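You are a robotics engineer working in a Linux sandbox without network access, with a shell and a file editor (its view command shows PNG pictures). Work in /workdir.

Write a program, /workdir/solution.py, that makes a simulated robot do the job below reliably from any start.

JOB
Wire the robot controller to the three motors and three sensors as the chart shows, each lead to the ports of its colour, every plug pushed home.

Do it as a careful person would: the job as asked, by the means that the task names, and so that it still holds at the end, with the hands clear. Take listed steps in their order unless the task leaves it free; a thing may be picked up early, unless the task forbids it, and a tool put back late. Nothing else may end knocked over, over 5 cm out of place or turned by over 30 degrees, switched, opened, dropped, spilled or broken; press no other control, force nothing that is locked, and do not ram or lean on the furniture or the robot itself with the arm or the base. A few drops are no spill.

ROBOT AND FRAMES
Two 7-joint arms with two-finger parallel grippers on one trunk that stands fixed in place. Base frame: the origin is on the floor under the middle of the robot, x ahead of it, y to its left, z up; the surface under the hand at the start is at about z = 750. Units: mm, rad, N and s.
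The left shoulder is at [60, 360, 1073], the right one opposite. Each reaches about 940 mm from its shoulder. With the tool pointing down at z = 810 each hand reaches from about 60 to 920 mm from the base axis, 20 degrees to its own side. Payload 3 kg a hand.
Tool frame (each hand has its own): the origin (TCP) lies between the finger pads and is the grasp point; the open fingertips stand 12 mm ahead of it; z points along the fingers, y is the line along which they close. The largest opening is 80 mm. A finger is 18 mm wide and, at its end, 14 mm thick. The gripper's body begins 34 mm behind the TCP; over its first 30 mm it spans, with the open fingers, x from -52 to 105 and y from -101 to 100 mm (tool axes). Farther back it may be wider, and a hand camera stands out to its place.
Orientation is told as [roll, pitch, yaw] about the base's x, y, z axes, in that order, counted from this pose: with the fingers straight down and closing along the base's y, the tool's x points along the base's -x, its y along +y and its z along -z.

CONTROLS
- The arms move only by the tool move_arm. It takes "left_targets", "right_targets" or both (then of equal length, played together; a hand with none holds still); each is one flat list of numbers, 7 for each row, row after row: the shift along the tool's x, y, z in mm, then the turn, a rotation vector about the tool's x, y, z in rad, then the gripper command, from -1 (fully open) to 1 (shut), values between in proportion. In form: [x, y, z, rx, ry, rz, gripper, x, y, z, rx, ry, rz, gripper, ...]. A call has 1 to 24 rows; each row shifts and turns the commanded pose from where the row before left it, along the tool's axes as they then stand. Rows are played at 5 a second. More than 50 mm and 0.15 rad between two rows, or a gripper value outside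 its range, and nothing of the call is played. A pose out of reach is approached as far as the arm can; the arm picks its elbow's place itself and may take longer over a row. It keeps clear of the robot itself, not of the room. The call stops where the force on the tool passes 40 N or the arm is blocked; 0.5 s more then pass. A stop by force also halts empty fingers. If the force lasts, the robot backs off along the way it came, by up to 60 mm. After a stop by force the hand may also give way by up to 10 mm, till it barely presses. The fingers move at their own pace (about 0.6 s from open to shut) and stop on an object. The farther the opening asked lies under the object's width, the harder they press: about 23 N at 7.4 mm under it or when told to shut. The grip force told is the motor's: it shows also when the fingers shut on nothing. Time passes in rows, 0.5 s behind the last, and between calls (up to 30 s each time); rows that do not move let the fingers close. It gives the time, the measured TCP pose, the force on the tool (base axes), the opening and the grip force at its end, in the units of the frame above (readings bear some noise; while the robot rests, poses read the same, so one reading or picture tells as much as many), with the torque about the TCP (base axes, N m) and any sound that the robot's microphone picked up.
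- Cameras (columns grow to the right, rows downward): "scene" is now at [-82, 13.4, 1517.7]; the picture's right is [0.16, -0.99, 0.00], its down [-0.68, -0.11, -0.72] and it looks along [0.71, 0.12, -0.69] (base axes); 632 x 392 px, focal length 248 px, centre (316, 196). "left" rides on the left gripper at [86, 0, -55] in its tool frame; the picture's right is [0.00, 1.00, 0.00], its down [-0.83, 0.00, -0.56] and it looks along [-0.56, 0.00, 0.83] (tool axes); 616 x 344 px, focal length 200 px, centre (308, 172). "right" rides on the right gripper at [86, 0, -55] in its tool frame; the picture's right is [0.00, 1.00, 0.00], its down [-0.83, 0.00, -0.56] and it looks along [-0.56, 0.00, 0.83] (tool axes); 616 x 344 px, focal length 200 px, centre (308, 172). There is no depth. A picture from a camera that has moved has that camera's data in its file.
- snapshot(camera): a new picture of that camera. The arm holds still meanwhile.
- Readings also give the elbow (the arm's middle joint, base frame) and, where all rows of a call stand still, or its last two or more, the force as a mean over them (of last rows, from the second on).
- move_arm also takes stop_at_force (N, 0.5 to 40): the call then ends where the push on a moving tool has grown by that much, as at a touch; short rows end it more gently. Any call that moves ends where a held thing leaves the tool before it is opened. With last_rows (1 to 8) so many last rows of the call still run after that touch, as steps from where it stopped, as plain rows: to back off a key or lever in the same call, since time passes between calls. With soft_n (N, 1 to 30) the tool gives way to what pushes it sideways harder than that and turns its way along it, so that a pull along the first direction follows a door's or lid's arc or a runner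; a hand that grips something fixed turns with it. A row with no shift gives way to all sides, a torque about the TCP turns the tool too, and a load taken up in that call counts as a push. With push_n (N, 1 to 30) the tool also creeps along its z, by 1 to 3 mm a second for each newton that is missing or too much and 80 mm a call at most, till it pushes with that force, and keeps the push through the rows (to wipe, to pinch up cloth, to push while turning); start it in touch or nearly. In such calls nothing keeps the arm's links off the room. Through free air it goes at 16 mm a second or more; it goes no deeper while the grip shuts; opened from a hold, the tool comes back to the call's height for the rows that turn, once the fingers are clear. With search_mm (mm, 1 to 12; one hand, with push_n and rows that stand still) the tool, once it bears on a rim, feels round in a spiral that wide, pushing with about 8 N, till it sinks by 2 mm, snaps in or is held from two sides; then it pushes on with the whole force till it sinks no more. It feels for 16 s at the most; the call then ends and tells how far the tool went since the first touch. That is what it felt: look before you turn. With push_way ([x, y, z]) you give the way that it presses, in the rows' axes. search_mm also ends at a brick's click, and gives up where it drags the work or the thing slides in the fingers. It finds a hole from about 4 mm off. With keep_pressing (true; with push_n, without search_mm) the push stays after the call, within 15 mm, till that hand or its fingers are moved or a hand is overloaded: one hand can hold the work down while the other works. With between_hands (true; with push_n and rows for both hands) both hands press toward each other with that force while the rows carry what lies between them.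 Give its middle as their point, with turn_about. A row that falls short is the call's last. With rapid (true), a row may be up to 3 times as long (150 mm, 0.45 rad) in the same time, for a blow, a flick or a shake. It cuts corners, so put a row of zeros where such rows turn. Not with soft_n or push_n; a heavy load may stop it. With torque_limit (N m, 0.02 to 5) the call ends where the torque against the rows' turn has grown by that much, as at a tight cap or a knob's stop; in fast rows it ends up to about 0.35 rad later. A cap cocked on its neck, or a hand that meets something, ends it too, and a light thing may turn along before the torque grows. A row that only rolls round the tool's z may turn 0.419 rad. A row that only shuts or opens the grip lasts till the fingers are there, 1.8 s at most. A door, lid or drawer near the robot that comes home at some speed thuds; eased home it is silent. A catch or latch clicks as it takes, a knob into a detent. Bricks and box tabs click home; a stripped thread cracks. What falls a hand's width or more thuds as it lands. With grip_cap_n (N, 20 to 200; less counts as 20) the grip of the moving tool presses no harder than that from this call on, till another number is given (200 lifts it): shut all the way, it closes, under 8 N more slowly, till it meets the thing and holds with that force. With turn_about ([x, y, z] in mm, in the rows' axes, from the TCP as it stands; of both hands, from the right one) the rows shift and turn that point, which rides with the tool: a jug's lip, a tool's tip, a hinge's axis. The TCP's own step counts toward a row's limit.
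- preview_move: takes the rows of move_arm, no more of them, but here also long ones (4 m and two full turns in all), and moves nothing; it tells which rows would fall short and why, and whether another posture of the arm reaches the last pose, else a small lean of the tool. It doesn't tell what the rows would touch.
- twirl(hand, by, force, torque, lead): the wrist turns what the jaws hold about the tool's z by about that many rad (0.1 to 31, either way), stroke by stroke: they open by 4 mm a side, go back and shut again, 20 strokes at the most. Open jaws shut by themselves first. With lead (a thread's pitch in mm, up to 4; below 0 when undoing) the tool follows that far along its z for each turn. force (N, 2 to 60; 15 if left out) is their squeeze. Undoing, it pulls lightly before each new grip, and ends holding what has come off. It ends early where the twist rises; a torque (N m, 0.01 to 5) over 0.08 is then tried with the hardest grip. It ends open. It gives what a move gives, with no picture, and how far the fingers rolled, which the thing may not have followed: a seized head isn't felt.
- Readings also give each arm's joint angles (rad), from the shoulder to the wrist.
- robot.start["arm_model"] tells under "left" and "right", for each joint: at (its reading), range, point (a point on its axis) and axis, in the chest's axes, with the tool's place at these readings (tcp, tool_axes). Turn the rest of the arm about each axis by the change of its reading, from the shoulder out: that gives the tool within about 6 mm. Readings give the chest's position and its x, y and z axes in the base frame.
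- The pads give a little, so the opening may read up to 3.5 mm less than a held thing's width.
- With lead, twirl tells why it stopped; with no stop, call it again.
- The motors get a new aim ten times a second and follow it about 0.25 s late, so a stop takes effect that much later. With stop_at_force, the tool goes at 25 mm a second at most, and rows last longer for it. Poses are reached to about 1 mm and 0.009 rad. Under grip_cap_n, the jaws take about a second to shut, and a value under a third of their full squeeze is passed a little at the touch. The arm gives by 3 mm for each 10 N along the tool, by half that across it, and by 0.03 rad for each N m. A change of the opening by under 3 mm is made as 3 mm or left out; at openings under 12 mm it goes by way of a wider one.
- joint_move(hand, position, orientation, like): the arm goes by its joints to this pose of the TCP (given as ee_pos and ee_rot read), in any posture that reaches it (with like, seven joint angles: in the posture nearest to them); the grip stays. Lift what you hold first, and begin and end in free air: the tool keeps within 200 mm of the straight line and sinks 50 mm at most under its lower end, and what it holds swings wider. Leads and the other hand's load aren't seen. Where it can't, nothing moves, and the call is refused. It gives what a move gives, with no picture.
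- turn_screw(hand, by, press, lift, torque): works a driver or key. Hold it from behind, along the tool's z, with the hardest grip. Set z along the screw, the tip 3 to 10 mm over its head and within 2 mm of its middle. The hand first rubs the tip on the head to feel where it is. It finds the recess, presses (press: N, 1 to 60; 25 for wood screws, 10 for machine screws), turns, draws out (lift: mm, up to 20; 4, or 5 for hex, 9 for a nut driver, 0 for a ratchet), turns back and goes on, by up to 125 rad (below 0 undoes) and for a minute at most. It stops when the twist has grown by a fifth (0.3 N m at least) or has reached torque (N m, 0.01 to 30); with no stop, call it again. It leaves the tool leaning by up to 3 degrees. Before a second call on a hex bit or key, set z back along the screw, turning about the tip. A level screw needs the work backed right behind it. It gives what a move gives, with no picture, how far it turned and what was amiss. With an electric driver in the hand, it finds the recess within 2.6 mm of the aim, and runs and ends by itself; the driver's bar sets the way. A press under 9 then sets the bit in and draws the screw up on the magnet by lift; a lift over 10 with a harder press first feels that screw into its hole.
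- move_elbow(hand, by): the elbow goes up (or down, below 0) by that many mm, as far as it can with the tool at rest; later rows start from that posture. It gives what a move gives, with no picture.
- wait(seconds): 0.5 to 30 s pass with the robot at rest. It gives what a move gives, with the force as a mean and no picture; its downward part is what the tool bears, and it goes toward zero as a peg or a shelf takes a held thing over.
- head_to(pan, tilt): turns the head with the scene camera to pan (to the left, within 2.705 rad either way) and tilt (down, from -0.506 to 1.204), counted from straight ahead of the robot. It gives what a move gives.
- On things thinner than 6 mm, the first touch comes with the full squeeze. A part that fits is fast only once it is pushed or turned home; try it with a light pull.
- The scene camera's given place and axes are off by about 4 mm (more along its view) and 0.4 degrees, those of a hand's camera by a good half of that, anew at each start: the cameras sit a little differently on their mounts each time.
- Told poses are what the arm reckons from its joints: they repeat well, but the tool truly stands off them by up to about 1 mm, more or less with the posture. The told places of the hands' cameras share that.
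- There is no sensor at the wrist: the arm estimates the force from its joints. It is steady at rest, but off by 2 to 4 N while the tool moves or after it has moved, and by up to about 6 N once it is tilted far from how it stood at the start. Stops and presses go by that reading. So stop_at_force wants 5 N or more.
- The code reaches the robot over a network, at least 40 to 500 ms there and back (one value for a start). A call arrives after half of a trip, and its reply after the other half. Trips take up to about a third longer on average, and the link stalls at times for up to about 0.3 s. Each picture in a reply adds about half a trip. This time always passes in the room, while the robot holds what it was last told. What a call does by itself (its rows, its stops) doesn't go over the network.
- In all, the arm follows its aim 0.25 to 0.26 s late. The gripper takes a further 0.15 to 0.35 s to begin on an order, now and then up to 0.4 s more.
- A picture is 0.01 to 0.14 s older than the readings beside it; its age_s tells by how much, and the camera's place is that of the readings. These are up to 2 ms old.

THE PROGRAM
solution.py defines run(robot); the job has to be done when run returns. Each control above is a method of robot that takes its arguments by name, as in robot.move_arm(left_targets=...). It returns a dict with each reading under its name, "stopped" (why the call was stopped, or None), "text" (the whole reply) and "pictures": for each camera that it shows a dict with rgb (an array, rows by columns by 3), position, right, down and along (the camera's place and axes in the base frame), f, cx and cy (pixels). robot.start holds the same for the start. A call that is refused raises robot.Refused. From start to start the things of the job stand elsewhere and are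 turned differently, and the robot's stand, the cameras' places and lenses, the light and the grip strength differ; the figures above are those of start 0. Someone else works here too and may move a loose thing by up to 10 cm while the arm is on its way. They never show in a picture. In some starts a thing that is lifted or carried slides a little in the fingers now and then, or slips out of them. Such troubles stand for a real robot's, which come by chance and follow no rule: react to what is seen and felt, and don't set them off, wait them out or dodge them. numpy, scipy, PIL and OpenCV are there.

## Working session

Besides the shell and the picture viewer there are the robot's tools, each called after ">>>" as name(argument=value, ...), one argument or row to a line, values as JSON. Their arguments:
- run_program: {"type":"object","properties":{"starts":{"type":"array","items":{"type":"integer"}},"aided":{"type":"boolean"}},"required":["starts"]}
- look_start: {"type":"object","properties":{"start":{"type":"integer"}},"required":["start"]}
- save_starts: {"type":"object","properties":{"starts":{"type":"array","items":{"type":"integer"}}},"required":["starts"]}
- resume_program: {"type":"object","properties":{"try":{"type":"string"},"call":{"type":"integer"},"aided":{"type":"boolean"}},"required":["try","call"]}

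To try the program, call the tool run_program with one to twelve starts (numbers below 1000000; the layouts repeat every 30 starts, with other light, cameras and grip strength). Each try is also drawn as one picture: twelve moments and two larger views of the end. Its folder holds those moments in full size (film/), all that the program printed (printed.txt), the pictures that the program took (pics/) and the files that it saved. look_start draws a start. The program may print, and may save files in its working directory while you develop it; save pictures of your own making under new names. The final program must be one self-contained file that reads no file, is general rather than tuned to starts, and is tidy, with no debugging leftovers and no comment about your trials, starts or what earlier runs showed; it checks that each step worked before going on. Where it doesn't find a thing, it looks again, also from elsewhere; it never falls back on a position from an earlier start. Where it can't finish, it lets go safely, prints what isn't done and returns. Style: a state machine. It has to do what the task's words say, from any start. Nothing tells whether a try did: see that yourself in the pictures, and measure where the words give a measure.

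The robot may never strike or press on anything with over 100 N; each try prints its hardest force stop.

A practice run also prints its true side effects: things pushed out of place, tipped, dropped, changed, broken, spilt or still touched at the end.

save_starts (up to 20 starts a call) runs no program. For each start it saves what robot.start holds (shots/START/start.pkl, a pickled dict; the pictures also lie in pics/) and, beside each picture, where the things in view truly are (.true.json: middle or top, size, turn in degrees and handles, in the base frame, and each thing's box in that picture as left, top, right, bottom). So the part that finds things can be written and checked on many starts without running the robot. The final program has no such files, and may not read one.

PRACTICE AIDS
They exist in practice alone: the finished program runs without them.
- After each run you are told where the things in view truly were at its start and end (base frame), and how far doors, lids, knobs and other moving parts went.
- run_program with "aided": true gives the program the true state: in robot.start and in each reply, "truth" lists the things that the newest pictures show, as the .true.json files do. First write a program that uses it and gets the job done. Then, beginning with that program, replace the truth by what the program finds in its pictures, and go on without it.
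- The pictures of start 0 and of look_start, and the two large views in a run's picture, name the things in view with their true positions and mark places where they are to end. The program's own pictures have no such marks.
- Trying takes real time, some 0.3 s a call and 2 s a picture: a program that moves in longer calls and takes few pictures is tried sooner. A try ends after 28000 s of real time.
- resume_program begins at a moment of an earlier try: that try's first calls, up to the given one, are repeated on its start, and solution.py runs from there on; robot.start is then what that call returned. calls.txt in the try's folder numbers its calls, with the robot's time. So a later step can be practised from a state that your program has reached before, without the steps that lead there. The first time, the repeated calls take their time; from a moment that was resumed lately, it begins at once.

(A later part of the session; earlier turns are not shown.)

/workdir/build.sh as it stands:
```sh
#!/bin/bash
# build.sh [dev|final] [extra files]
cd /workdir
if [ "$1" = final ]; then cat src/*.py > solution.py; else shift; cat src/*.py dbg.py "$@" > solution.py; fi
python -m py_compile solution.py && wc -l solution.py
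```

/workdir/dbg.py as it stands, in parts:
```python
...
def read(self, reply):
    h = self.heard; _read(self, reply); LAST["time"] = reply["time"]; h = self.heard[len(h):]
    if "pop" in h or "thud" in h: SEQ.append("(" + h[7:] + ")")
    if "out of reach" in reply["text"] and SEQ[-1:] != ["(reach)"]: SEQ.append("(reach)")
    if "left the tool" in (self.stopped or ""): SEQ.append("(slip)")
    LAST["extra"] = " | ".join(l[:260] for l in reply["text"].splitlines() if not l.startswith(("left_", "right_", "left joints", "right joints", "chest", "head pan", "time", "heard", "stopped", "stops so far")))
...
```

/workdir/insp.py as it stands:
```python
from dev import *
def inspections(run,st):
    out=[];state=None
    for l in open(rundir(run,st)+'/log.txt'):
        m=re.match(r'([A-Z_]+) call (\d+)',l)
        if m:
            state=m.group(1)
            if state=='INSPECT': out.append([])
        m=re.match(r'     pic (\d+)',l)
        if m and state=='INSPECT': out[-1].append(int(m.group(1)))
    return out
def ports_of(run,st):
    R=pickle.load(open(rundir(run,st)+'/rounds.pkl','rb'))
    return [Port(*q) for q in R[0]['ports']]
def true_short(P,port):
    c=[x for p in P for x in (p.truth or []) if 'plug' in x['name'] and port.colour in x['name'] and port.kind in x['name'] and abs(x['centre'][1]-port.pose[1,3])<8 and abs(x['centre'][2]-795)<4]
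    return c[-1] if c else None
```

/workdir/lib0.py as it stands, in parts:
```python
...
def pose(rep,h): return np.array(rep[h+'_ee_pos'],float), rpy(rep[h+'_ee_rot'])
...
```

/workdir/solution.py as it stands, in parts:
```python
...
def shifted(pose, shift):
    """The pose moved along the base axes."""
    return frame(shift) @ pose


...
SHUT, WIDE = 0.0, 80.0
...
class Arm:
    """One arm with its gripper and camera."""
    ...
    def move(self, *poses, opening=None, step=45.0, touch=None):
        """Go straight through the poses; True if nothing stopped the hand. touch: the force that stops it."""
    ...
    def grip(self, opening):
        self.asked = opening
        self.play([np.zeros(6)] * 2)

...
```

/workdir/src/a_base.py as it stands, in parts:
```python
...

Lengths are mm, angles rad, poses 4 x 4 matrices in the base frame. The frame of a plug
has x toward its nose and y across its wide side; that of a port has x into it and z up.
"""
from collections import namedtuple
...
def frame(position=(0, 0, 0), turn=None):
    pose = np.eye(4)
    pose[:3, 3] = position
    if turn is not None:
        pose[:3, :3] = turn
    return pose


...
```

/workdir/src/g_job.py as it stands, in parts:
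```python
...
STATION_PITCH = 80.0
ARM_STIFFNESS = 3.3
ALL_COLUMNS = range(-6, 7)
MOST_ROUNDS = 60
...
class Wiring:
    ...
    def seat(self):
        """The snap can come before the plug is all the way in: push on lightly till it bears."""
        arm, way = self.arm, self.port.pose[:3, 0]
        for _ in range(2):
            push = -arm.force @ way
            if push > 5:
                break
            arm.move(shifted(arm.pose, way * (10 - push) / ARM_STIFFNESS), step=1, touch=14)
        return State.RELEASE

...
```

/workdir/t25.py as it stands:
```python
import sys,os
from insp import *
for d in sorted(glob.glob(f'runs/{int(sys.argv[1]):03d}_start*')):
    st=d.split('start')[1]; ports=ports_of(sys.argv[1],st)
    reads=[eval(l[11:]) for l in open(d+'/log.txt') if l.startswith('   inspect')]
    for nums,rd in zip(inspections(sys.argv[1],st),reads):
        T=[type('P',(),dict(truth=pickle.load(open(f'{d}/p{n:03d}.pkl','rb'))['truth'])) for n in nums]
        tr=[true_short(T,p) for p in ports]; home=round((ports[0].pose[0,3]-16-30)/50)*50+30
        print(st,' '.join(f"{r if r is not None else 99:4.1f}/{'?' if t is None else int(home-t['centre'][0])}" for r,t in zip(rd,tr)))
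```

```bash
cd /workdir && python t28.py 31; python t25.py 31 | cut -c1-140; grep -h -A4 "^SEAT" runs/031_start111/log.txt | grep -E "^     [lr] |^SEAT|^REL" | sed 's/q \[[^]]*\]//' | cut -c1-130 | head -30; for s in 98 151 154; do echo == $s; grep -B9 -A3 "passed its limit" runs/031_start$s/log.txt | grep -v "pic\|fit" | sed 's/q \[[^]]*\]//' | cut -c1-200; done
```

```text
31 111 bmD:new->1@SURV113(bmD 0.00 l (71) ymC:new->2@SURV147(ymC 0.16 l (70) bmD:1->0@INSP286(finish) ymC:2->0@INSP299(finish)
31 132 
31 150 
31 151 
31 153 
31 154 
31 155 
31 157 
31 159 
31 98 
111 -0.2/0 -0.4/0  1.4/1 -0.4/0  1.4/2  0.3/0 -0.0/0 -0.1/0 -0.3/? -0.2/0  0.0/0 -0.4/?
111 -0.2/0 -0.5/0 -0.0/0  0.1/0  1.6/2 -0.3/0 -0.3/0 -0.3/0 -0.2/? -0.3/0 -0.0/0 -0.2/?
111 -0.2/0 -0.3/0  0.3/0 -0.5/0  0.3/0  0.2/0 -0.1/0  0.0/0 -0.3/? -0.1/0 -0.0/0 -0.3/?
132 -0.4/0 -0.4/0 -0.2/0 -0.0/0  0.1/0  0.3/0 -0.1/0  0.2/0 -0.0/? -0.1/0 -0.1/0 -0.4/?
150  0.3/0  0.5/0  0.2/0 -0.2/0  0.2/0  0.6/0  0.7/0  0.2/0  0.3/?  0.1/0  0.3/0  0.3/?
151  0.1/0 -0.2/0  0.1/0 -0.6/0 -0.5/0  0.3/0 -0.2/0 -0.1/0  0.1/? -0.6/0  0.0/0 -0.4/?
153  0.5/0  0.0/0 -0.1/0  0.1/0  0.2/0  0.2/0  0.2/0 -0.1/0 -0.1/? -0.7/0 -0.2/0 -0.7/?
154 -0.0/0 -0.4/0 -0.4/0  0.3/0  0.1/0  0.2/0  0.2/0 -0.1/0  0.1/? -0.3/0 -0.0/0 -0.3/?
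155  0.2/0 -0.3/0 -0.1/0 -0.0/0 -0.1/0  0.1/0 -0.4/0 -0.5/0 -0.3/? -0.4/0 -0.1/0 -0.5/?
157 -0.0/0 -0.3/0 -0.2/0  0.3/0  0.3/0  0.0/0  0.2/0  0.0/0  0.1/0 -0.6/0 -0.1/0 -0.3/?
159 -0.4/0 -0.5/0  0.5/0  0.0/0  0.2/0  0.1/0  0.0/0  0.1/0  0.2/? -0.2/0 -0.1/0 -0.2/?
98  0.2/0 -0.2/0 -0.3/0  0.2/0  0.5/0  0.5/0  0.1/0  0.2/0  0.2/0  0.1/0  0.3/0  0.2/?
SEAT call 219 t 467.7 
     r 3r 14 -> (777.8,-358.3,802.9|r-0 p-17 y-0) F [-11.9  -0.8   5. ] w 14.1 t 469.1    
RELEASE call 220 t 469.1 
     r 1r  -> (777.8,-358.3,802.9|r-0 p-17 y-0) F [-4.5  0.1  2.9] w 14.1 t 470.1    
     r 1r  -> (777.8,-358.3,802.8|r-0 p-17 y-0) F [ 2.5 -0.4  2. ] w 14.1 t 471.2    
SEAT call 265 t 559.0 
     r 3r 14 -> (776.4,-110.4,803.5|r0 p-17 y-0) F [-9.7 -2.5  1.4] w 14.1 t 560.4    
RELEASE call 266 t 560.4 
     r 1r  -> (776.4,-110.4,803.4|r0 p-18 y-0) F [-2.1 -0.4 -0.6] w 14.1 t 561.4    
     r 2r  -> (776.4,-110.5,803.4|r0 p-18 y-0) F [-1.4 -0.4  0. ] w 18.1 t 563.2    
SEAT call 309 t 648.3 
     l 5r 14 -> (774.2,95.6,801.7|r0 p-19 y0) F [-9.4  2.2  0.7] w 17.4 t 650.2    
RELEASE call 310 t 650.2 
     l 1r  -> (774.2,95.6,801.6|r0 p-19 y0) F [-2.9  0.5 -0.7] w 17.4 t 651.2    
     l 2r  -> (774.1,95.6,801.7|r0 p-19 y0) F [-1.9 -0.1 -0.1] w 20.6 t 652.9    
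SEAT call 353 t 737.9 
     r 3r 14 -> (774.9,-76.0,803.2|r-1 p-17 y1) F [-11.4  -2.5   4.2] w 17.4 t 739.4    
RELEASE call 354 t 739.4 
     r 1r  -> (774.8,-76.0,803.1|r-1 p-17 y0) F [-4.8 -1.6  2.1] w 17.4 t 740.4    
     r 1r  -> (774.8,-76.1,803.1|r-1 p-18 y1) F [ 2.5 -0.6  1.7] w 17.4 t 741.4    
SEAT call 398 t 830.4 
     l 5r 14 -> (774.2,-43.0,802.8|r-0 p-22 y0) F [-10.2   1.4   4.1] w 17.4 t 832.4    
RELEASE call 399 t 832.4 
     l 1r  -> (774.2,-43.0,802.8|r-0 p-22 y0) F [-1.9 -0.2  3. ] w 17.4 t 833.6    
     l 2r  -> (774.1,-43.1,801.4|r-0 p-22 y0) F [-0.5 -0.1 -0.2] w 20.6 t 835.4    
SEAT call 443 t 922.0 
     l 3r 14 -> (767.9,170.4,803.8|r1 p-18 y-0) F [-9.6  2.1  3.5] w 17.2 t 923.4    
RELEASE call 444 t 923.4 
     l 1r  -> (767.9,170.5,803.8|r1 p-18 y-0) F [-3.   0.8  2.2] w 17.2 t 924.4    
     l 2r  -> (767.9,170.6,803.7|r0 p-18 y0) F [-2.1  1.3  1.2] w 20.4 t 926.1    
== 98
APPROACH call 614 t 1169.0 rmC 0.61 l (673.7,320.1,765.5|r0 p-18 y23) open 23.0 back 3 land 30 side -0 skew -0 ret 0
     l 7r  -> (673.6,319.8,820.5|r-0 p-18 y23) F [ 0.5 -1.5  3. ] w 40.0 t 1183.1    
GRASP call 616 t 1183.1 
     l 2r  -> (649.7,309.4,814.9|r-0 p-18 y25) F [1.4 0.4 2.4] w 22.9 t 1185.0    
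     l 6r 8 -> (649.2,308.9,787.6|r0 p-18 y25) F [ 0.2 -0.4  2.5] w 22.9 t 1186.9    
     l 12r 8 -> (648.8,309.1,765.5|r0 p-18 y25) F [-0.5 -1.1  2.1] w 22.9 t 1189.9    
     l 2r  -> (648.8,309.1,765.6|r0 p-18 y25) F [-0.5 -1.1  2.1] w 25.9 t 1191.5    
     l 11r 10 -> (650.2,309.5,764.9|r0 p-18 y24) F [1.1 0.8 3.3] w 25.9 t 1192.6   stopped in row 3 (left hand): the force on the tool passed its limit at 40  
     l 9r 10 -> (674.8,320.6,765.6|r0 p-18 y24) F [-0.1 -0.4  2.8] w 25.9 t 1195.3    
== 151
APPROACH call 579 t 1102.3 ymC 0.05 l (659.9,275.3,765.5|r0 p-18 y-13) open 30.0 back 3 land 3 side 0 skew 0 ret 0
     r 8r  -> (451.8,-480.4,1031.5|r-0 p1 y0) F [ 1.2 -0.8 -0.7] w 80.0 t 1115.5    
     l 11r  -> (661.4,276.7,820.5|r-0 p-18 y-12) F [-0.3 -1.5  1.1] w 40.0 t 1118.7    
GRASP call 582 t 1118.7 
     l 1r  -> (659.8,275.5,815.5|r0 p-18 y-14) F [ 0.4 -1.2  0.7] w 30.0 t 1120.4    
     l 6r 8 -> (659.8,275.4,787.6|r-0 p-18 y-14) F [0.  0.4 1.3] w 30.0 t 1122.3    
     l 12r 8 -> (659.9,275.1,764.9|r-0 p-18 y-14) F [ 0.6 -0.1  2.3] w 30.0 t 1125.3    
     l 2r  -> (659.9,275.0,764.9|r0 p-18 y-14) F [ 0.5 -0.3  0.3] w 17.2 t 1126.4   stopped in row 1 (left hand): the force on the tool passed its limit at 40  
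CARRY call 586 t 1126.4 
     l 22r 14 -> (746.3,106.0,802.9|r0 p-18 y-0) F [-0.1  0.5  1.3] w 17.2 t 1140.5    
INSERT call 587 t 1140.5 
== 154
     l 9r  -> (449.8,479.1,1029.3|r-0 p-0 y0) F [ 0.4 -1.8  0.1] w 79.9 t 958.9    
     r 14r  -> (649.1,-93.5,820.5|r-0 p-18 y-4) F [ 1.3  0.1 -1.2] w 37.5 t 964.0    
GRASP call 442 t 964.0 
     r 3r  -> (602.8,-88.4,813.9|r-0 p-3 y-6) F [ 0.6 -1.4 -0.7] w 22.5 t 966.1    
     r 6r 8 -> (602.7,-89.0,784.4|r0 p-3 y-6) F [-0.8 -0.7 -0.3] w 22.5 t 968.9    
     r 11r 8 -> (602.7,-89.3,763.8|r0 p-3 y-6) F [ 0.2 -0.1  0.3] w 22.5 t 972.0    
     r 2r  -> (602.6,-89.3,763.7|r0 p-3 y-6) F [ 0.2 -0.2  0.4] w 22.5 t 973.3    
     r 18r 10 -> (637.4,-92.7,763.0|r0 p-3 y-4) F [-1.5 -0.5  0.2] w 22.5 t 976.9   stopped in row 14 (right hand): the force on the tool passed its limit at 4 
     r 6r 10 -> (650.4,-93.9,765.5|r-0 p-18 y-5) F [-0.3 -1.6 -2.3] w 22.5 t 979.6    
```

```bash
cd /workdir && sed -n 395,402p runs/031_start111/calls.txt; grep -B2 -A2 "^SEAT call 398" runs/031_start111/log.txt | cut -c1-200; cat src/*.py > solution.py; cat >> solution.py <<'E'


def run(robot):
    arm = Arm(robot, "left"); arm.asked = SHUT
    np.set_printoptions(precision=1, suppress=True)
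    def tell(tag):
        r = robot.snapshot(camera="left")
        t = [x["centre"] for x in r["truth"] if x["name"] == "yellow motor plug" and x["centre"][2] > 790]
        print(tag, arm.pose[:3, 3], arm.force, arm.opening, arm.heard, arm.stopped, t)
    tell("start")
    for k in range(10):
        arm.move(shifted(arm.pose, [1, 0, 0]), step=1); tell(k + 1)
    for k in range(3):
        push = -arm.force[0]
        if push < 4: break
        arm.move(shifted(arm.pose, [-push / 4, 0, 0])); tell("ease")
    arm.grip(21); tell("open")
    arm.move(shifted(arm.pose, [0, 0, 22]), shifted(arm.pose, [-20, 0, 60]), step=8); tell("away")
E
```

```text
395 823.7 s snapshot
396 825.5 s move_arm
397 825.9 s snapshot
398 830.4 s move_arm
399 832.4 s move_arm
400 833.6 s move_arm
401 835.4 s move_arm
402 838.0 s move_arm
     sight nose [-4.5  0.  -0.2] deg [ 0.1 -0.  -0.2] port [794.3 -43.  794.4] held (1.8,0.1,-7.9|r0 p4 y0)
     l 24r 20 -> (773.8,-42.8,802.8|r-0 p-22 y0) F [ 6.1 -2.5 -0.4] w 17.4 t 830.4 q [ 0.6  1.1 -0.2 -0.1  0.7] heard: snap stopped in row 18 (left hand): the force on the tool changed by as much as  
SEAT call 398 t 830.4 
     l 5r 14 -> (774.2,-43.0,802.8|r-0 p-22 y0) F [-10.2   1.4   4.1] w 17.4 t 832.4 q [ 0.6  1.1 -0.2 -0.1  0.7]   
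RELEASE call 399 t 832.4 
```

>>> resume_program(
  try="031_start111",
  call=398,
  aided=true,
)

```text
start 111: the program ran to its end; ended at 855 s after 29 calls; force stops 0; side effects: none; picture: runs/032_start111/film.png
truly, at the start (base frame, mm): red motor lead middle [594.0, 269.0, 753.0]; red motor plug middle [721.0, 271.0, 757.0], turned -99.0 degrees; red motor plug middle [714.0, 228.0, 757.0], turned -99.0 degrees; yellow motor lead middle [590.0, 162.0, 753.0]; yellow motor plug middle [716.0, 176.0, 757.0], turned -94.0 degrees; yellow motor plug middle [713.0, 132.0, 757.0], turned -94.0 degrees; blue motor lead middle [595.0, 7.0, 753.0]; blue motor plug middle [721.0, -1.0, 757.0], turned -104.0 degrees; blue motor plug middle [711.0, -44.0, 757.0], turned -104.0 degrees; red sensor lead middle [560.0, -208.0, 753.0]; red sensor plug middle [659.0, -128.0, 757.0], turned -61.0 degrees; red sensor plug middle [681.0, -166.0, 757.0], turned -61.0 degrees; yellow sensor lead middle [604.0, -317.0, 755.0]; yellow sensor plug middle [724.0, -276.0, 757.0], turned -82.0 degrees; yellow sensor plug middle [730.0, -320.0, 757.0], turned -82.0 degrees; blue sensor lead middle [513.0, -423.0, 753.0]
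truly, at the end (base frame, mm): red motor lead middle [594.0, 269.0, 753.0]; red motor plug middle [714.0, 228.0, 757.0], turned -99.0 degrees; yellow motor lead middle [644.0, 32.0, 764.0]; yellow motor plug middle [720.0, 176.0, 757.0], turned -49.0 degrees; yellow motor plug middle [780.0, -44.0, 795.0], turned -90.0 degrees; blue motor lead middle [663.0, 9.0, 773.0]; blue motor plug middle [779.0, 95.0, 795.0], turned -88.0 degrees; blue motor plug middle [780.0, -77.0, 795.0], turned -90.0 degrees; red sensor lead middle [674.0, -236.0, 774.0]; red sensor plug middle [780.0, -112.0, 795.0], turned -88.0 degrees; red sensor plug middle [780.0, -359.0, 795.0], turned -90.0 degrees; yellow sensor lead middle [577.0, -380.0, 753.0]; yellow sensor plug middle [695.0, -404.0, 757.0], turned -112.0 degrees; yellow sensor plug middle [685.0, -460.0, 757.0], turned -120.0 degrees; blue sensor lead middle [525.0, -504.0, 753.0]; blue sensor plug middle [644.0, -491.0, 757.0], turned -100.0 degrees
start [773.8 -43.1 802.6] [ 6.1 -2.5 -0.4] 17.4 heard: snap stopped in row 18 (left hand): the force on the tool changed by as much as was asked; the commanded pose now lies on the row's line, as far along as the tool got [[778.0, -43.0, 795.0]]
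1 [773.7 -43.1 802.5] [ 2.  -1.4  2.3] 17.4  None [[778.0, -43.0, 795.0]]
2 [773.7 -43.2 802.5] [-1.2 -0.2  3.5] 17.4  None [[778.0, -43.0, 795.0]]
3 [773.8 -43.2 802.6] [-4.8  1.1  4.6] 17.4  None [[778.0, -43.0, 795.0]]
4 [773.8 -43.2 802.6] [-7.7  0.6  4.8] 17.4  None [[778.0, -43.0, 795.0]]
5 [774.2 -43.3 802.6] [-9.8  2.5  4.5] 17.4  None [[778.0, -43.0, 795.0]]
6 [774.9 -43.5 802.6] [-10.3   2.7   3.9] 17.4  None [[779.0, -44.0, 795.0]]
7 [775.7 -43.6 802.4] [-12.6   4.1   4.7] 17.4  None [[780.0, -44.0, 795.0]]
8 [775.7 -43.6 802.4] [-15.    4.9   5.2] 17.4  None [[780.0, -44.0, 795.0]]
9 [775.8 -43.6 802.5] [-18.7   6.4   6.2] 17.4  None [[780.0, -44.0, 795.0]]
10 [775.8 -43.6 802.5] [-21.5   5.7   6.2] 17.4  None [[780.0, -44.0, 795.0]]
ease [775.7 -43.5 802.4] [-4.5  0.8  2.7] 17.4  None [[780.0, -44.0, 795.0]]
ease [775.7 -43.4 802.3] [-1.4 -1.4  2.3] 17.4  None [[780.0, -44.0, 795.0]]
open [775.4 -42.9 801.6] [-0.3  2.4 -2.3] 21.4  None [[780.0, -44.0, 795.0]]
away [755.8 -42.5 861.1] [-2.2  0.7  0.9] 21.4  None [[780.0, -44.0, 795.0]]
```

```bash
cd /workdir && python - <<'E'
f='src/g_job.py'; s=open(f).read()
def R(a,b):
    global s
    assert s.count(a)==1,a
    s=s.replace(a,b)
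R('''        """The snap can come before the plug is all the way in: push on lightly till it bears."""
        arm, way = self.arm, self.port.pose[:3, 0]
        for _ in range(2):
            push = -arm.force @ way
            if push > 5:
                break
            arm.move(shifted(arm.pose, way * (10 - push) / ARM_STIFFNESS), step=1, touch=14)
''','''        """The snap can come before the plug is all the way in: push on firmly till it bears on its stop."""
        arm, way = self.arm, self.port.pose[:3, 0]
        for _ in range(2):
            missing = SEATING_FORCE + arm.force @ way
            if missing < 4:
                break
            arm.move(shifted(arm.pose, way * missing / ARM_STIFFNESS), step=1, touch=30)
''')
R('''ARM_STIFFNESS = 3.3
''','''SEATING_FORCE = 20.0
ARM_STIFFNESS = 3.3
''')
open(f,'w').write(s)
f='src/a_base.py'; s=open(f).read()
R('''Lengths are mm, angles rad, poses 4 x 4 matrices in the base frame. The frame of a plug
has x toward its nose and y across its wide side; that of a port has x into it and z up.
''','''Lengths are mm, angles rad, forces N, poses 4 x 4 matrices in the base frame. The frame of a plug
has x toward its nose and y across its wide side; that of a port has x into it and z up.
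''')
open(f,'w').write(s)
E
./build.sh dev
```

```text
1669 solution.py
```

>>> run_program(
  starts=[111,160,161,162,163,164,165,166,167,168],
  aided=true,
)

```text
start 111: the program ran to its end; ended at 1663 s after 773 calls; force stops 0; side effects: none; picture: runs/033_start111/film.png
truly, at the start (base frame, mm): red motor lead middle [594.0, 269.0, 753.0]; red motor plug middle [721.0, 271.0, 757.0], turned -99.0 degrees; red motor plug middle [714.0, 228.0, 757.0], turned -99.0 degrees; yellow motor lead middle [590.0, 162.0, 753.0]; yellow motor plug middle [716.0, 176.0, 757.0], turned -94.0 degrees; yellow motor plug middle [713.0, 132.0, 757.0], turned -94.0 degrees; blue motor lead middle [595.0, 7.0, 753.0]; blue motor plug middle [721.0, -1.0, 757.0], turned -104.0 degrees; blue motor plug middle [711.0, -44.0, 757.0], turned -104.0 degrees; red sensor lead middle [560.0, -208.0, 753.0]; red sensor plug middle [659.0, -128.0, 757.0], turned -61.0 degrees; red sensor plug middle [681.0, -166.0, 757.0], turned -61.0 degrees; yellow sensor lead middle [604.0, -317.0, 755.0]; yellow sensor plug middle [724.0, -276.0, 757.0], turned -82.0 degrees; yellow sensor plug middle [730.0, -320.0, 757.0], turned -82.0 degrees; blue sensor lead middle [513.0, -423.0, 753.0]
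truly, at the end (base frame, mm): red motor lead middle [675.0, 118.0, 777.0]; red motor plug middle [780.0, 246.0, 795.0], turned -90.0 degrees; red motor plug middle [780.0, -9.0, 795.0], turned -91.0 degrees; yellow motor lead middle [668.0, 64.0, 774.0]; yellow motor plug middle [780.0, 171.0, 795.0], turned -90.0 degrees; yellow motor plug middle [780.0, -43.0, 795.0], turned -91.0 degrees; blue motor lead middle [664.0, 10.0, 773.0]; blue motor plug middle [780.0, 95.0, 795.0], turned -90.0 degrees; blue motor plug middle [780.0, -77.0, 795.0], turned -90.0 degrees; red sensor lead middle [674.0, -235.0, 774.0]; red sensor plug middle [780.0, -111.0, 795.0], turned -90.0 degrees; red sensor plug middle [780.0, -359.0, 795.0], turned -90.0 degrees; yellow sensor lead middle [660.0, -214.0, 773.0]; yellow sensor plug middle [780.0, -145.0, 795.0], turned -90.0 degrees; yellow sensor plug middle [780.0, -284.0, 795.0], turned -90.0 degrees; blue sensor lead middle [674.0, -306.0, 778.0]
0:C:bsD> 1:C:bsC~> 2:C:ysD> 3:C:ysC> (unwind) 4:rsD+ 5:rsC+ 6:bmD+ 7:bmC+ 8:ymC+ 9:ymD+ 10:ysC+ 11:ysD+ (unwind) 12:rmC+ 13:MV:rmD> 14:rmD+ 15:bsC+ 16:bsD+ [] fin

start 160: the program ran to its end; ended at 2300 s after 1102 calls; force stops 0; side effects: none; picture: runs/033_start160/film.png
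truly, at the start (base frame, mm): red motor lead middle [453.0, 349.0, 753.0]; red motor plug middle [579.0, 370.0, 757.0], turned -91.0 degrees; red motor plug middle [578.0, 326.0, 757.0], turned -91.0 degrees; yellow motor lead middle [551.0, 294.0, 753.0]; yellow motor plug middle [680.0, 287.0, 757.0], turned -113.0 degrees; yellow motor plug middle [663.0, 247.0, 757.0], turned -113.0 degrees; blue motor lead middle [536.0, 181.0, 753.0]; blue motor plug middle [660.0, 203.0, 757.0], turned -90.0 degrees; blue motor plug middle [661.0, 159.0, 757.0], turned -90.0 degrees; red sensor lead middle [579.0, 0.0, 753.0]; red sensor plug middle [680.0, 77.0, 757.0], turned -63.0 degrees; red sensor plug middle [700.0, 37.0, 757.0], turned -63.0 degrees; yellow sensor lead middle [475.0, -153.0, 753.0]; yellow sensor plug middle [597.0, -116.0, 757.0], turned -83.0 degrees; yellow sensor plug middle [603.0, -160.0, 757.0], turned -83.0 degrees; blue sensor lead middle [537.0, -268.0, 753.0]
truly, at the end (base frame, mm): red motor lead middle [625.0, 268.0, 778.0]; red motor plug middle [730.0, 396.0, 795.0], turned -90.0 degrees; red motor plug middle [730.0, 141.0, 795.0], turned -91.0 degrees; yellow motor lead middle [619.0, 207.0, 776.0]; yellow motor plug middle [730.0, 320.0, 795.0], turned -89.0 degrees; yellow motor plug middle [730.0, 107.0, 795.0], turned -91.0 degrees; blue motor lead middle [613.0, 159.0, 773.0]; blue motor plug middle [730.0, 245.0, 795.0], turned -88.0 degrees; blue motor plug middle [730.0, 73.0, 795.0], turned -90.0 degrees; red sensor lead middle [624.0, -86.0, 774.0]; red sensor plug middle [730.0, 38.0, 795.0], turned -89.0 degrees; red sensor plug middle [730.0, -209.0, 795.0], turned -90.0 degrees; yellow sensor lead middle [611.0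, -63.0, 773.0]; yellow sensor plug middle [730.0, 5.0, 795.0], turned -90.0 degrees; yellow sensor plug middle [730.0, -134.0, 795.0], turned -90.0 degrees; blue sensor lead middle [625.0, -156.0, 775.0]
0:C:bsD> 1:C:bsC> 2:C:ysD> 3:C:ysC> 4:rsD+ 5:rsC gra car ins put/ 6:rsC+ 7:C:rmD> 8:C:rmC~> 9:PRESS:rsD rel 10:C:ymD> 11:C:ymC> 12:bmC+ 13:bmD+ 14:ymC+ 15:ymD+ 16:ysC+ 17:ysD+ 18:rmC+ 19:rmD+ 20:bsC+ 21:bsD+ [bmD-2.3] 22:PRESS:bmD rel [bsD1.3] 23:PRESS:bsD rel [bmD-2.0] 24:PRESS:bmD rel [rsD1.0 bsD1.7] 25:PRESS:bsD rel [] fin

start 161: the program ran to its end; ended at 1784 s after 877 calls; force stops 0; side effects: none; picture: runs/033_start161/film.png
truly, at the start (base frame, mm): red motor lead middle [472.0, 367.0, 753.0]; red motor plug middle [595.0, 337.0, 757.0], turned -114.0 degrees; red motor plug middle [578.0, 297.0, 757.0], turned -114.0 degrees; yellow motor lead middle [567.0, 161.0, 753.0]; yellow motor plug middle [659.0, 248.0, 757.0], turned -57.0 degrees; yellow motor plug middle [683.0, 212.0, 757.0], turned -57.0 degrees; blue motor lead middle [543.0, 57.0, 753.0]; blue motor plug middle [657.0, 113.0, 757.0], turned -74.0 degrees; blue motor plug middle [669.0, 71.0, 757.0], turned -74.0 degrees; red sensor lead middle [580.0, -27.0, 753.0]; red sensor plug middle [707.0, -14.0, 757.0], turned -94.0 degrees; red sensor plug middle [704.0, -58.0, 757.0], turned -94.0 degrees; yellow sensor lead middle [532.0, -167.0, 753.0]; yellow sensor plug middle [647.0, -112.0, 757.0], turned -74.0 degrees; yellow sensor plug middle [659.0, -154.0, 757.0], turned -74.0 degrees; blue sensor lead middle [569.0, -322.0, 753.0]
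truly, at the end (base frame, mm): red motor lead middle [675.0, 267.0, 776.0]; red motor plug middle [780.0, 396.0, 795.0], turned -90.0 degrees; red motor plug middle [780.0, 141.0, 795.0], turned -90.0 degrees; yellow motor lead middle [669.0, 213.0, 774.0]; yellow motor plug middle [780.0, 321.0, 795.0], turned -90.0 degrees; yellow motor plug middle [780.0, 107.0, 795.0], turned -90.0 degrees; blue motor lead middle [664.0, 160.0, 773.0]; blue motor plug middle [780.0, 245.0, 795.0], turned -90.0 degrees; blue motor plug middle [780.0, 72.0, 795.0], turned -90.0 degrees; red sensor lead middle [674.0, -85.0, 774.0]; red sensor plug middle [780.0, 39.0, 795.0], turned -90.0 degrees; red sensor plug middle [780.0, -209.0, 795.0], turned -90.0 degrees; yellow sensor lead middle [661.0, -63.0, 773.0]; yellow sensor plug middle [780.0, 5.0, 795.0], turned -90.0 degrees; yellow sensor plug middle [780.0, -134.0, 795.0], turned -90.0 degrees; blue sensor lead middle [675.0, -156.0, 776.0]
0:C:rmD> 1:C:rmC> 2:C:ymD> 3:C:ymC> 4:bmD+ 5:bmC+ 6:C:bsD> 7:C:bsC> 8:C:ysD> 9:C:ysC> 10:rsD+ 11:rsC+ 12:ymC+ 13:ymD+ 14:ysC+ 15:ysD+ 16:rmC+ 17:rmD+ 18:bsC+ 19:bsD+ [] fin

start 162: the program ran to its end; ended at 1538 s after 809 calls; force stops 0; side effects: none; picture: runs/033_start162/film.png
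truly, at the start (base frame, mm): red motor lead middle [579.0, 379.0, 753.0]; red motor plug middle [696.0, 330.0, 757.0], turned -122.0 degrees; red motor plug middle [673.0, 293.0, 757.0], turned -123.0 degrees; yellow motor lead middle [513.0, 56.0, 757.0]; yellow motor plug middle [597.0, 150.0, 758.0], turned 146.0 degrees; yellow motor plug middle [615.0, 116.0, 758.0], turned 110.0 degrees; blue motor lead middle [572.0, 64.0, 753.0]; blue motor plug middle [697.0, 44.0, 757.0], turned -109.0 degrees; blue motor plug middle [682.0, 2.0, 757.0], turned -109.0 degrees; red sensor lead middle [529.0, -157.0, 753.0]; red sensor plug middle [643.0, -100.0, 757.0], turned -73.0 degrees; red sensor plug middle [655.0, -142.0, 757.0], turned -73.0 degrees; yellow sensor lead middle [503.0, -280.0, 753.0]; yellow sensor plug middle [610.0, -211.0, 757.0], turned -67.0 degrees; yellow sensor plug middle [627.0, -251.0, 757.0], turned -67.0 degrees; blue sensor lead middle [535.0, -358.0, 753.0]
truly, at the end (base frame, mm): red motor lead middle [625.0, 167.0, 778.0]; red motor plug middle [730.0, 296.0, 795.0], turned -90.0 degrees; red motor plug middle [730.0, 41.0, 795.0], turned -90.0 degrees; yellow motor lead middle [636.0, 113.0, 780.0]; yellow motor plug middle [730.0, 221.0, 795.0], turned 90.0 degrees; yellow motor plug middle [730.0, 7.0, 795.0], turned 89.0 degrees; blue motor lead middle [613.0, 62.0, 773.0]; blue motor plug middle [730.0, 146.0, 795.0], turned -90.0 degrees; blue motor plug middle [730.0, -27.0, 795.0], turned -91.0 degrees; red sensor lead middle [624.0, -185.0, 774.0]; red sensor plug middle [730.0, -61.0, 795.0], turned -90.0 degrees; red sensor plug middle [730.0, -309.0, 795.0], turned -90.0 degrees; yellow sensor lead middle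 [611.0, -163.0, 773.0]; yellow sensor plug middle [730.0, -95.0, 795.0], turned -90.0 degrees; blue sensor lead middle [625.0, -255.0, 776.0]; blue sensor plug middle [730.0, -129.0, 795.0], turned -90.0 degrees
0:C:ymD~> 1:C:ymC> 2:bmD+ 3:bmC+ 4:C:bsD> 5:C:bsC> 6:C:ysD> 7:C:ysC> 8:rsD+ 9:rsC+ 10:ymC+ 11:ymD+ (unwind) 12:ysC+ 13:ysD+ 14:rmC+ 15:rmD+ 16:bsC+ 17:bsD+ [] fin

start 163: the program ran to its end; ended at 1771 s after 932 calls; force stops 0; side effects: none; picture: runs/033_start163/film.png
truly, at the start (base frame, mm): red motor lead middle [470.0, 406.0, 753.0]; red motor plug middle [592.0, 439.0, 757.0], turned -85.0 degrees; red motor plug middle [596.0, 395.0, 757.0], turned -85.0 degrees; yellow motor lead middle [499.0, 219.0, 753.0]; yellow motor plug middle [606.0, 288.0, 757.0], turned -67.0 degrees; yellow motor plug middle [623.0, 247.0, 757.0], turned -67.0 degrees; blue motor lead middle [433.0, 183.0, 755.0]; blue motor plug middle [558.0, 173.0, 758.0], turned -105.0 degrees; blue motor plug middle [549.0, 130.0, 757.0], turned -106.0 degrees; red sensor lead middle [492.0, 100.0, 753.0]; red sensor plug middle [610.0, 57.0, 757.0], turned -121.0 degrees; red sensor plug middle [591.0, 18.0, 757.0], turned -120.0 degrees; yellow sensor lead middle [515.0, -152.0, 754.0]; yellow sensor plug middle [604.0, -68.0, 757.0], turned -63.0 degrees; yellow sensor plug middle [645.0, -115.0, 757.0], turned -66.0 degrees; blue sensor lead middle [431.0, -211.0, 753.0]
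truly, at the end (base frame, mm): red motor lead middle [575.0, 318.0, 777.0]; red motor plug middle [680.0, 446.0, 795.0], turned -90.0 degrees; red motor plug middle [680.0, 191.0, 795.0], turned -90.0 degrees; yellow motor lead middle [568.0, 264.0, 774.0]; yellow motor plug middle [680.0, 371.0, 795.0], turned -90.0 degrees; yellow motor plug middle [680.0, 157.0, 795.0], turned -91.0 degrees; blue motor lead middle [564.0, 210.0, 773.0]; blue motor plug middle [680.0, 296.0, 795.0], turned -90.0 degrees; blue motor plug middle [680.0, 123.0, 795.0], turned -90.0 degrees; red sensor lead middle [574.0, -33.0, 772.0]; red sensor plug middle [680.0, 89.0, 795.0], turned -90.0 degrees; red sensor plug middle [680.0, -159.0, 794.0], turned -91.0 degrees; yellow sensor lead middle [560.0, -13.0, 772.0]; yellow sensor plug middle [680.0, 55.0, 795.0], turned -90.0 degrees; yellow sensor plug middle [680.0, -84.0, 795.0], turned -90.0 degrees; blue sensor lead middle [575.0, -105.0, 775.0]
0:C:rmD> 1:C:rmC> 2:C:ymD> 3:C:ymC> 4:bmD+ 5:bmC+ 6:C:bsD~> (unwind) 7:C:bsC> 8:C:bsC> 9:C:ysC> 10:C:ysD> (unwind) 11:rsD+ 12:rsC+ 13:ymC+ 14:ymD+ (unwind) 15:ysC+ 16:ysD^+ 17:rmC+ 18:rmD+ 19:bsC~+ 20:bsD+ [] fin

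start 164: the program ran to its end; ended at 1833 s after 867 calls; force stops 0; side effects: none; picture: runs/033_start164/film.png
truly, at the start (base frame, mm): red motor lead middle [572.0, 347.0, 753.0]; red motor plug middle [685.0, 406.0, 757.0], turned -71.0 degrees; red motor plug middle [696.0, 366.0, 757.0], turned -73.0 degrees; yellow motor lead middle [610.0, 304.0, 756.0]; yellow motor plug middle [726.0, 266.0, 757.0], turned -120.0 degrees; yellow motor plug middle [713.0, 224.0, 757.0], turned -119.0 degrees; blue motor lead middle [638.0, 27.0, 756.0]; blue motor plug middle [717.0, 129.0, 757.0], turned -49.0 degrees; blue motor plug middle [749.0, 89.0, 758.0], turned -52.0 degrees; red sensor lead middle [613.0, 76.0, 755.0]; red sensor plug middle [727.0, 24.0, 758.0], turned -124.0 degrees; red sensor plug middle [705.0, -15.0, 757.0], turned -124.0 degrees; yellow sensor lead middle [574.0, -95.0, 753.0]; yellow sensor plug middle [701.0, -104.0, 757.0], turned -104.0 degrees; yellow sensor plug middle [690.0, -147.0, 757.0], turned -104.0 degrees; blue sensor lead middle [620.0, -229.0, 753.0]
truly, at the end (base frame, mm): red motor lead middle [675.0, 269.0, 777.0]; red motor plug middle [780.0, 396.0, 795.0], turned -90.0 degrees; red motor plug middle [780.0, 141.0, 795.0], turned -91.0 degrees; yellow motor lead middle [668.0, 214.0, 775.0]; yellow motor plug middle [780.0, 321.0, 795.0], turned -90.0 degrees; yellow motor plug middle [780.0, 107.0, 795.0], turned -90.0 degrees; blue motor lead middle [664.0, 160.0, 773.0]; blue motor plug middle [780.0, 246.0, 795.0], turned -90.0 degrees; blue motor plug middle [780.0, 73.0, 795.0], turned -90.0 degrees; red sensor lead middle [674.0, -85.0, 773.0]; red sensor plug middle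 [780.0, 39.0, 795.0], turned -89.0 degrees; red sensor plug middle [780.0, -209.0, 795.0], turned -90.0 degrees; yellow sensor lead middle [661.0, -63.0, 773.0]; yellow sensor plug middle [780.0, 5.0, 795.0], turned -90.0 degrees; yellow sensor plug middle [780.0, -134.0, 795.0], turned -90.0 degrees; blue sensor lead middle [675.0, -156.0, 776.0]
0:C:bsD> 1:C:bsC> 2:C:ysD> 3:C:ysC> 4:rsD+ 5:rsC+ 6:C:ymD> 7:C:ymC> 8:bmD+ 9:bmC+ 10:ymC+ 11:ymD+ 12:ysC+ 13:ysD~ gra/ 14:ysD~> 15:ysD+ 16:rmC+ 17:rmD+ 18:bsC+ 19:bsD+ [] fin

start 165: the program ran to its end; ended at 2295 s after 1153 calls; force stops 2, the hardest at 40 N; side effects: none; picture: runs/033_start165/film.png
truly, at the start (base frame, mm): red motor lead middle [491.0, 286.0, 753.0]; red motor plug middle [604.0, 344.0, 757.0], turned -73.0 degrees; red motor plug middle [617.0, 302.0, 757.0], turned -73.0 degrees; yellow motor lead middle [506.0, 212.0, 753.0]; yellow motor plug middle [633.0, 227.0, 757.0], turned -94.0 degrees; yellow motor plug middle [630.0, 183.0, 757.0], turned -94.0 degrees; blue motor lead middle [509.0, 96.0, 753.0]; blue motor plug middle [631.0, 132.0, 757.0], turned -84.0 degrees; blue motor plug middle [635.0, 88.0, 757.0], turned -84.0 degrees; red sensor lead middle [531.0, 3.0, 753.0]; red sensor plug middle [655.0, 33.0, 757.0], turned -86.0 degrees; red sensor plug middle [658.0, -11.0, 757.0], turned -86.0 degrees; yellow sensor lead middle [528.0, -87.0, 753.0]; yellow sensor plug middle [655.0, -83.0, 757.0], turned -98.0 degrees; yellow sensor plug middle [649.0, -127.0, 757.0], turned -98.0 degrees; blue sensor lead middle [512.0, -267.0, 753.0]
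truly, at the end (base frame, mm): red motor lead middle [575.0, 268.0, 776.0]; red motor plug middle [680.0, 396.0, 795.0], turned -90.0 degrees; red motor plug middle [680.0, 141.0, 795.0], turned -90.0 degrees; yellow motor lead middle [568.0, 214.0, 775.0]; yellow motor plug middle [680.0, 321.0, 795.0], turned -90.0 degrees; yellow motor plug middle [680.0, 107.0, 795.0], turned -90.0 degrees; blue motor lead middle [564.0, 160.0, 772.0]; blue motor plug middle [680.0, 246.0, 795.0], turned -90.0 degrees; blue motor plug middle [680.0, 73.0, 795.0], turned -90.0 degrees; red sensor lead middle [575.0, -85.0, 773.0]; red sensor plug middle [680.0, 39.0, 795.0], turned -90.0 degrees; red sensor plug middle [680.0, -209.0, 795.0], turned -90.0 degrees; yellow sensor lead middle [560.0, -66.0, 774.0]; yellow sensor plug middle [680.0, 5.0, 795.0], turned -90.0 degrees; yellow sensor plug middle [680.0, -134.0, 795.0], turned -90.0 degrees; blue sensor lead middle [583.0, -157.0, 789.0]
0:C:bsD> 1:C:bsC> 2:C:ysD> 3:C:ysC> 4:rsD+ 5:rsC+ 6:C:rmD> 7:C:rmC> 8:C:ymD> 9:C:ymC> 10:bmD+ 11:bmC+ 12:ymC+ 13:ymD+ 14:ysC+ 15:ysD+ 16:rmC+ 17:rmD+ 18:bsC gra car ins put/ 19:bsC~> 20:bsC~> 21:bsC~> 22:MV:bsC> 23:bsC~> 24:bsD~ gra/ 25:MV:bsC~> 26:MV:bsC~> 27:bsD~> 28:bsC+ 29:bsD+ [] fin

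start 166: the program ran to its end; ended at 2043 s after 1042 calls; force stops 0; side effects: none; picture: runs/033_start166/film.png
truly, at the start (base frame, mm): red motor lead middle [465.0, 214.0, 753.0]; red motor plug middle [590.0, 232.0, 757.0], turned -92.0 degrees; red motor plug middle [589.0, 188.0, 757.0], turned -92.0 degrees; yellow motor lead middle [620.0, 265.0, 753.0]; yellow motor plug middle [747.0, 274.0, 757.0], turned -96.0 degrees; yellow motor plug middle [742.0, 230.0, 757.0], turned -96.0 degrees; blue motor lead middle [538.0, 100.0, 753.0]; blue motor plug middle [661.0, 68.0, 757.0], turned -114.0 degrees; blue motor plug middle [643.0, 28.0, 757.0], turned -114.0 degrees; red sensor lead middle [611.0, -104.0, 753.0]; red sensor plug middle [732.0, -63.0, 757.0], turned -81.0 degrees; red sensor plug middle [739.0, -106.0, 757.0], turned -81.0 degrees; yellow sensor lead middle [566.0, -219.0, 753.0]; yellow sensor plug middle [661.0, -134.0, 757.0], turned -58.0 degrees; yellow sensor plug middle [685.0, -171.0, 757.0], turned -58.0 degrees; blue sensor lead middle [484.0, -321.0, 753.0]
truly, at the end (base frame, mm): red motor lead middle [675.0, 219.0, 774.0]; red motor plug middle [780.0, 346.0, 795.0], turned -90.0 degrees; red motor plug middle [780.0, 91.0, 795.0], turned -92.0 degrees; yellow motor lead middle [668.0, 163.0, 775.0]; yellow motor plug middle [780.0, 271.0, 795.0], turned -90.0 degrees; yellow motor plug middle [780.0, 56.0, 795.0], turned -90.0 degrees; blue motor lead middle [664.0, 110.0, 772.0]; blue motor plug middle [780.0, 195.0, 795.0], turned -90.0 degrees; blue motor plug middle [780.0, 23.0, 795.0], turned -90.0 degrees; red sensor lead middle [674.0, -135.0, 773.0]; red sensor plug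 middle [780.0, -11.0, 795.0], turned -90.0 degrees; red sensor plug middle [780.0, -259.0, 795.0], turned -90.0 degrees; yellow sensor lead middle [660.0, -113.0, 772.0]; yellow sensor plug middle [780.0, -45.0, 795.0], turned -90.0 degrees; yellow sensor plug middle [780.0, -184.0, 795.0], turned -90.0 degrees; blue sensor lead middle [675.0, -205.0, 775.0]
0:C:ymD> 1:C:ymC> 2:C:rmD> 3:C:rmC> 4:bmD+ 5:bmC+ 6:C:bsD> 7:C:bsC~> (unwind) 8:C:ysD~> 9:C:ysC~> 10:rsD~+ 11:rsC gra car (reach) ins put/ (unwind) 12:rsC~+ 13:C:ymD> 14:C:ymC> 15:rmC+ 16:rmD+ 17:ysC+ 18:ysD+ 19:ymC+ 20:ymD+ 21:bsC+ 22:bsD+ [] fin

start 167: the program ran to its end; ended at 2003 s after 987 calls; force stops 0; side effects: none; picture: runs/033_start167/film.png
truly, at the start (base frame, mm): red motor lead middle [562.0, 300.0, 753.0]; red motor plug middle [673.0, 363.0, 757.0], turned -70.0 degrees; red motor plug middle [687.0, 322.0, 757.0], turned -70.0 degrees; yellow motor lead middle [590.0, 154.0, 753.0]; yellow motor plug middle [697.0, 222.0, 757.0], turned -68.0 degrees; yellow motor plug middle [714.0, 181.0, 757.0], turned -68.0 degrees; blue motor lead middle [571.0, 107.0, 757.0]; blue motor plug middle [693.0, 107.0, 757.0], turned -98.0 degrees; blue motor plug middle [687.0, 64.0, 757.0], turned -97.0 degrees; red sensor lead middle [483.0, 76.0, 754.0]; red sensor plug middle [601.0, 123.0, 758.0], turned -78.0 degrees; red sensor plug middle [611.0, 80.0, 757.0], turned -77.0 degrees; yellow sensor lead middle [487.0, -132.0, 753.0]; yellow sensor plug middle [612.0, -109.0, 757.0], turned -89.0 degrees; yellow sensor plug middle [613.0, -153.0, 757.0], turned -90.0 degrees; blue sensor lead middle [530.0, -219.0, 753.0]
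truly, at the end (base frame, mm): red motor lead middle [625.0, 268.0, 776.0]; red motor plug middle [730.0, 396.0, 795.0], turned -90.0 degrees; red motor plug middle [730.0, 141.0, 795.0], turned -90.0 degrees; yellow motor lead middle [619.0, 213.0, 774.0]; yellow motor plug middle [730.0, 320.0, 795.0], turned -90.0 degrees; yellow motor plug middle [730.0, 107.0, 795.0], turned -90.0 degrees; blue motor lead middle [614.0, 161.0, 773.0]; blue motor plug middle [730.0, 245.0, 795.0], turned -90.0 degrees; blue motor plug middle [730.0, 73.0, 795.0], turned -90.0 degrees; red sensor lead middle [624.0, -86.0, 773.0]; red sensor plug middle [730.0, 38.0, 795.0], turned -89.0 degrees; red sensor plug middle [730.0, -209.0, 795.0], turned -90.0 degrees; yellow sensor lead middle [611.0, -63.0, 772.0]; yellow sensor plug middle [730.0, 5.0, 795.0], turned -90.0 degrees; yellow sensor plug middle [730.0, -134.0, 795.0], turned -90.0 degrees; blue sensor lead middle [625.0, -155.0, 775.0]
0:C:bsD> 1:C:bsC> 2:C:ysD> 3:C:ysC> 4:MV:rsD~> 5:rsD~ gra/ 6:rsD~+ 7:rsC~+ 8:C:rmD> 9:C:rmC> 10:C:ymD> 11:C:ymC> 12:bmD+ 13:bmC+ 14:ymC^+ 15:ymD+ 16:ysC+ 17:ysD+ 18:rmC+ 19:rmD+ 20:bsC+ (unwind) 21:bsD+ [] fin

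start 168: the program ran to its end; ended at 1804 s after 897 calls; force stops 0; side effects: none; picture: runs/033_start168/film.png
truly, at the start (base frame, mm): red motor lead middle [472.0, 351.0, 753.0]; red motor plug middle [602.0, 349.0, 757.0], turned -94.0 degrees; red motor plug middle [590.0, 328.0, 757.0], turned -89.0 degrees; yellow motor lead middle [552.0, 268.0, 753.0]; yellow motor plug middle [678.0, 270.0, 757.0], turned -95.0 degrees; yellow motor plug middle [674.0, 226.0, 757.0], turned -100.0 degrees; blue motor lead middle [526.0, 97.0, 753.0]; blue motor plug middle [640.0, 152.0, 757.0], turned -74.0 degrees; blue motor plug middle [652.0, 110.0, 757.0], turned -74.0 degrees; red sensor lead middle [628.0, 131.0, 759.0]; red sensor plug middle [747.0, 92.0, 757.0], turned -117.0 degrees; red sensor plug middle [727.0, 53.0, 757.0], turned -117.0 degrees; yellow sensor lead middle [529.0, -45.0, 753.0]; yellow sensor plug middle [653.0, -17.0, 757.0], turned -87.0 degrees; yellow sensor plug middle [655.0, -61.0, 757.0], turned -87.0 degrees; blue sensor lead middle [501.0, -213.0, 753.0]
truly, at the end (base frame, mm): red motor lead middle [675.0, 267.0, 776.0]; red motor plug middle [780.0, 396.0, 795.0], turned -90.0 degrees; red motor plug middle [780.0, 141.0, 795.0], turned -90.0 degrees; yellow motor lead middle [668.0, 214.0, 774.0]; yellow motor plug middle [780.0, 320.0, 795.0], turned -90.0 degrees; yellow motor plug middle [780.0, 107.0, 795.0], turned -91.0 degrees; blue motor lead middle [664.0, 160.0, 772.0]; blue motor plug middle [780.0, 245.0, 795.0], turned -90.0 degrees; blue motor plug middle [780.0, 73.0, 795.0], turned -91.0 degrees; red sensor lead middle [672.0, -84.0, 776.0]; red sensor plug middle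 [780.0, 39.0, 795.0], turned -91.0 degrees; red sensor plug middle [780.0, -209.0, 795.0], turned -90.0 degrees; yellow sensor lead middle [660.0, -63.0, 773.0]; yellow sensor plug middle [780.0, 5.0, 795.0], turned -90.0 degrees; yellow sensor plug middle [780.0, -134.0, 795.0], turned -90.0 degrees; blue sensor lead middle [675.0, -155.0, 776.0]
0:C:bsD> 1:C:bsC> 2:C:ysD> 3:C:ysC> 4:rsD+ 5:rsC~+ 6:C:rmD~> 7:C:rmC~> 8:C:ymD> 9:C:ymC> 10:bmD+ 11:bmC+ 12:ymC+ 13:ymD+ 14:ysC+ 15:ysD+ 16:rmC+ 17:rmD+ 18:bsC+ 19:bsD+ [] fin
```

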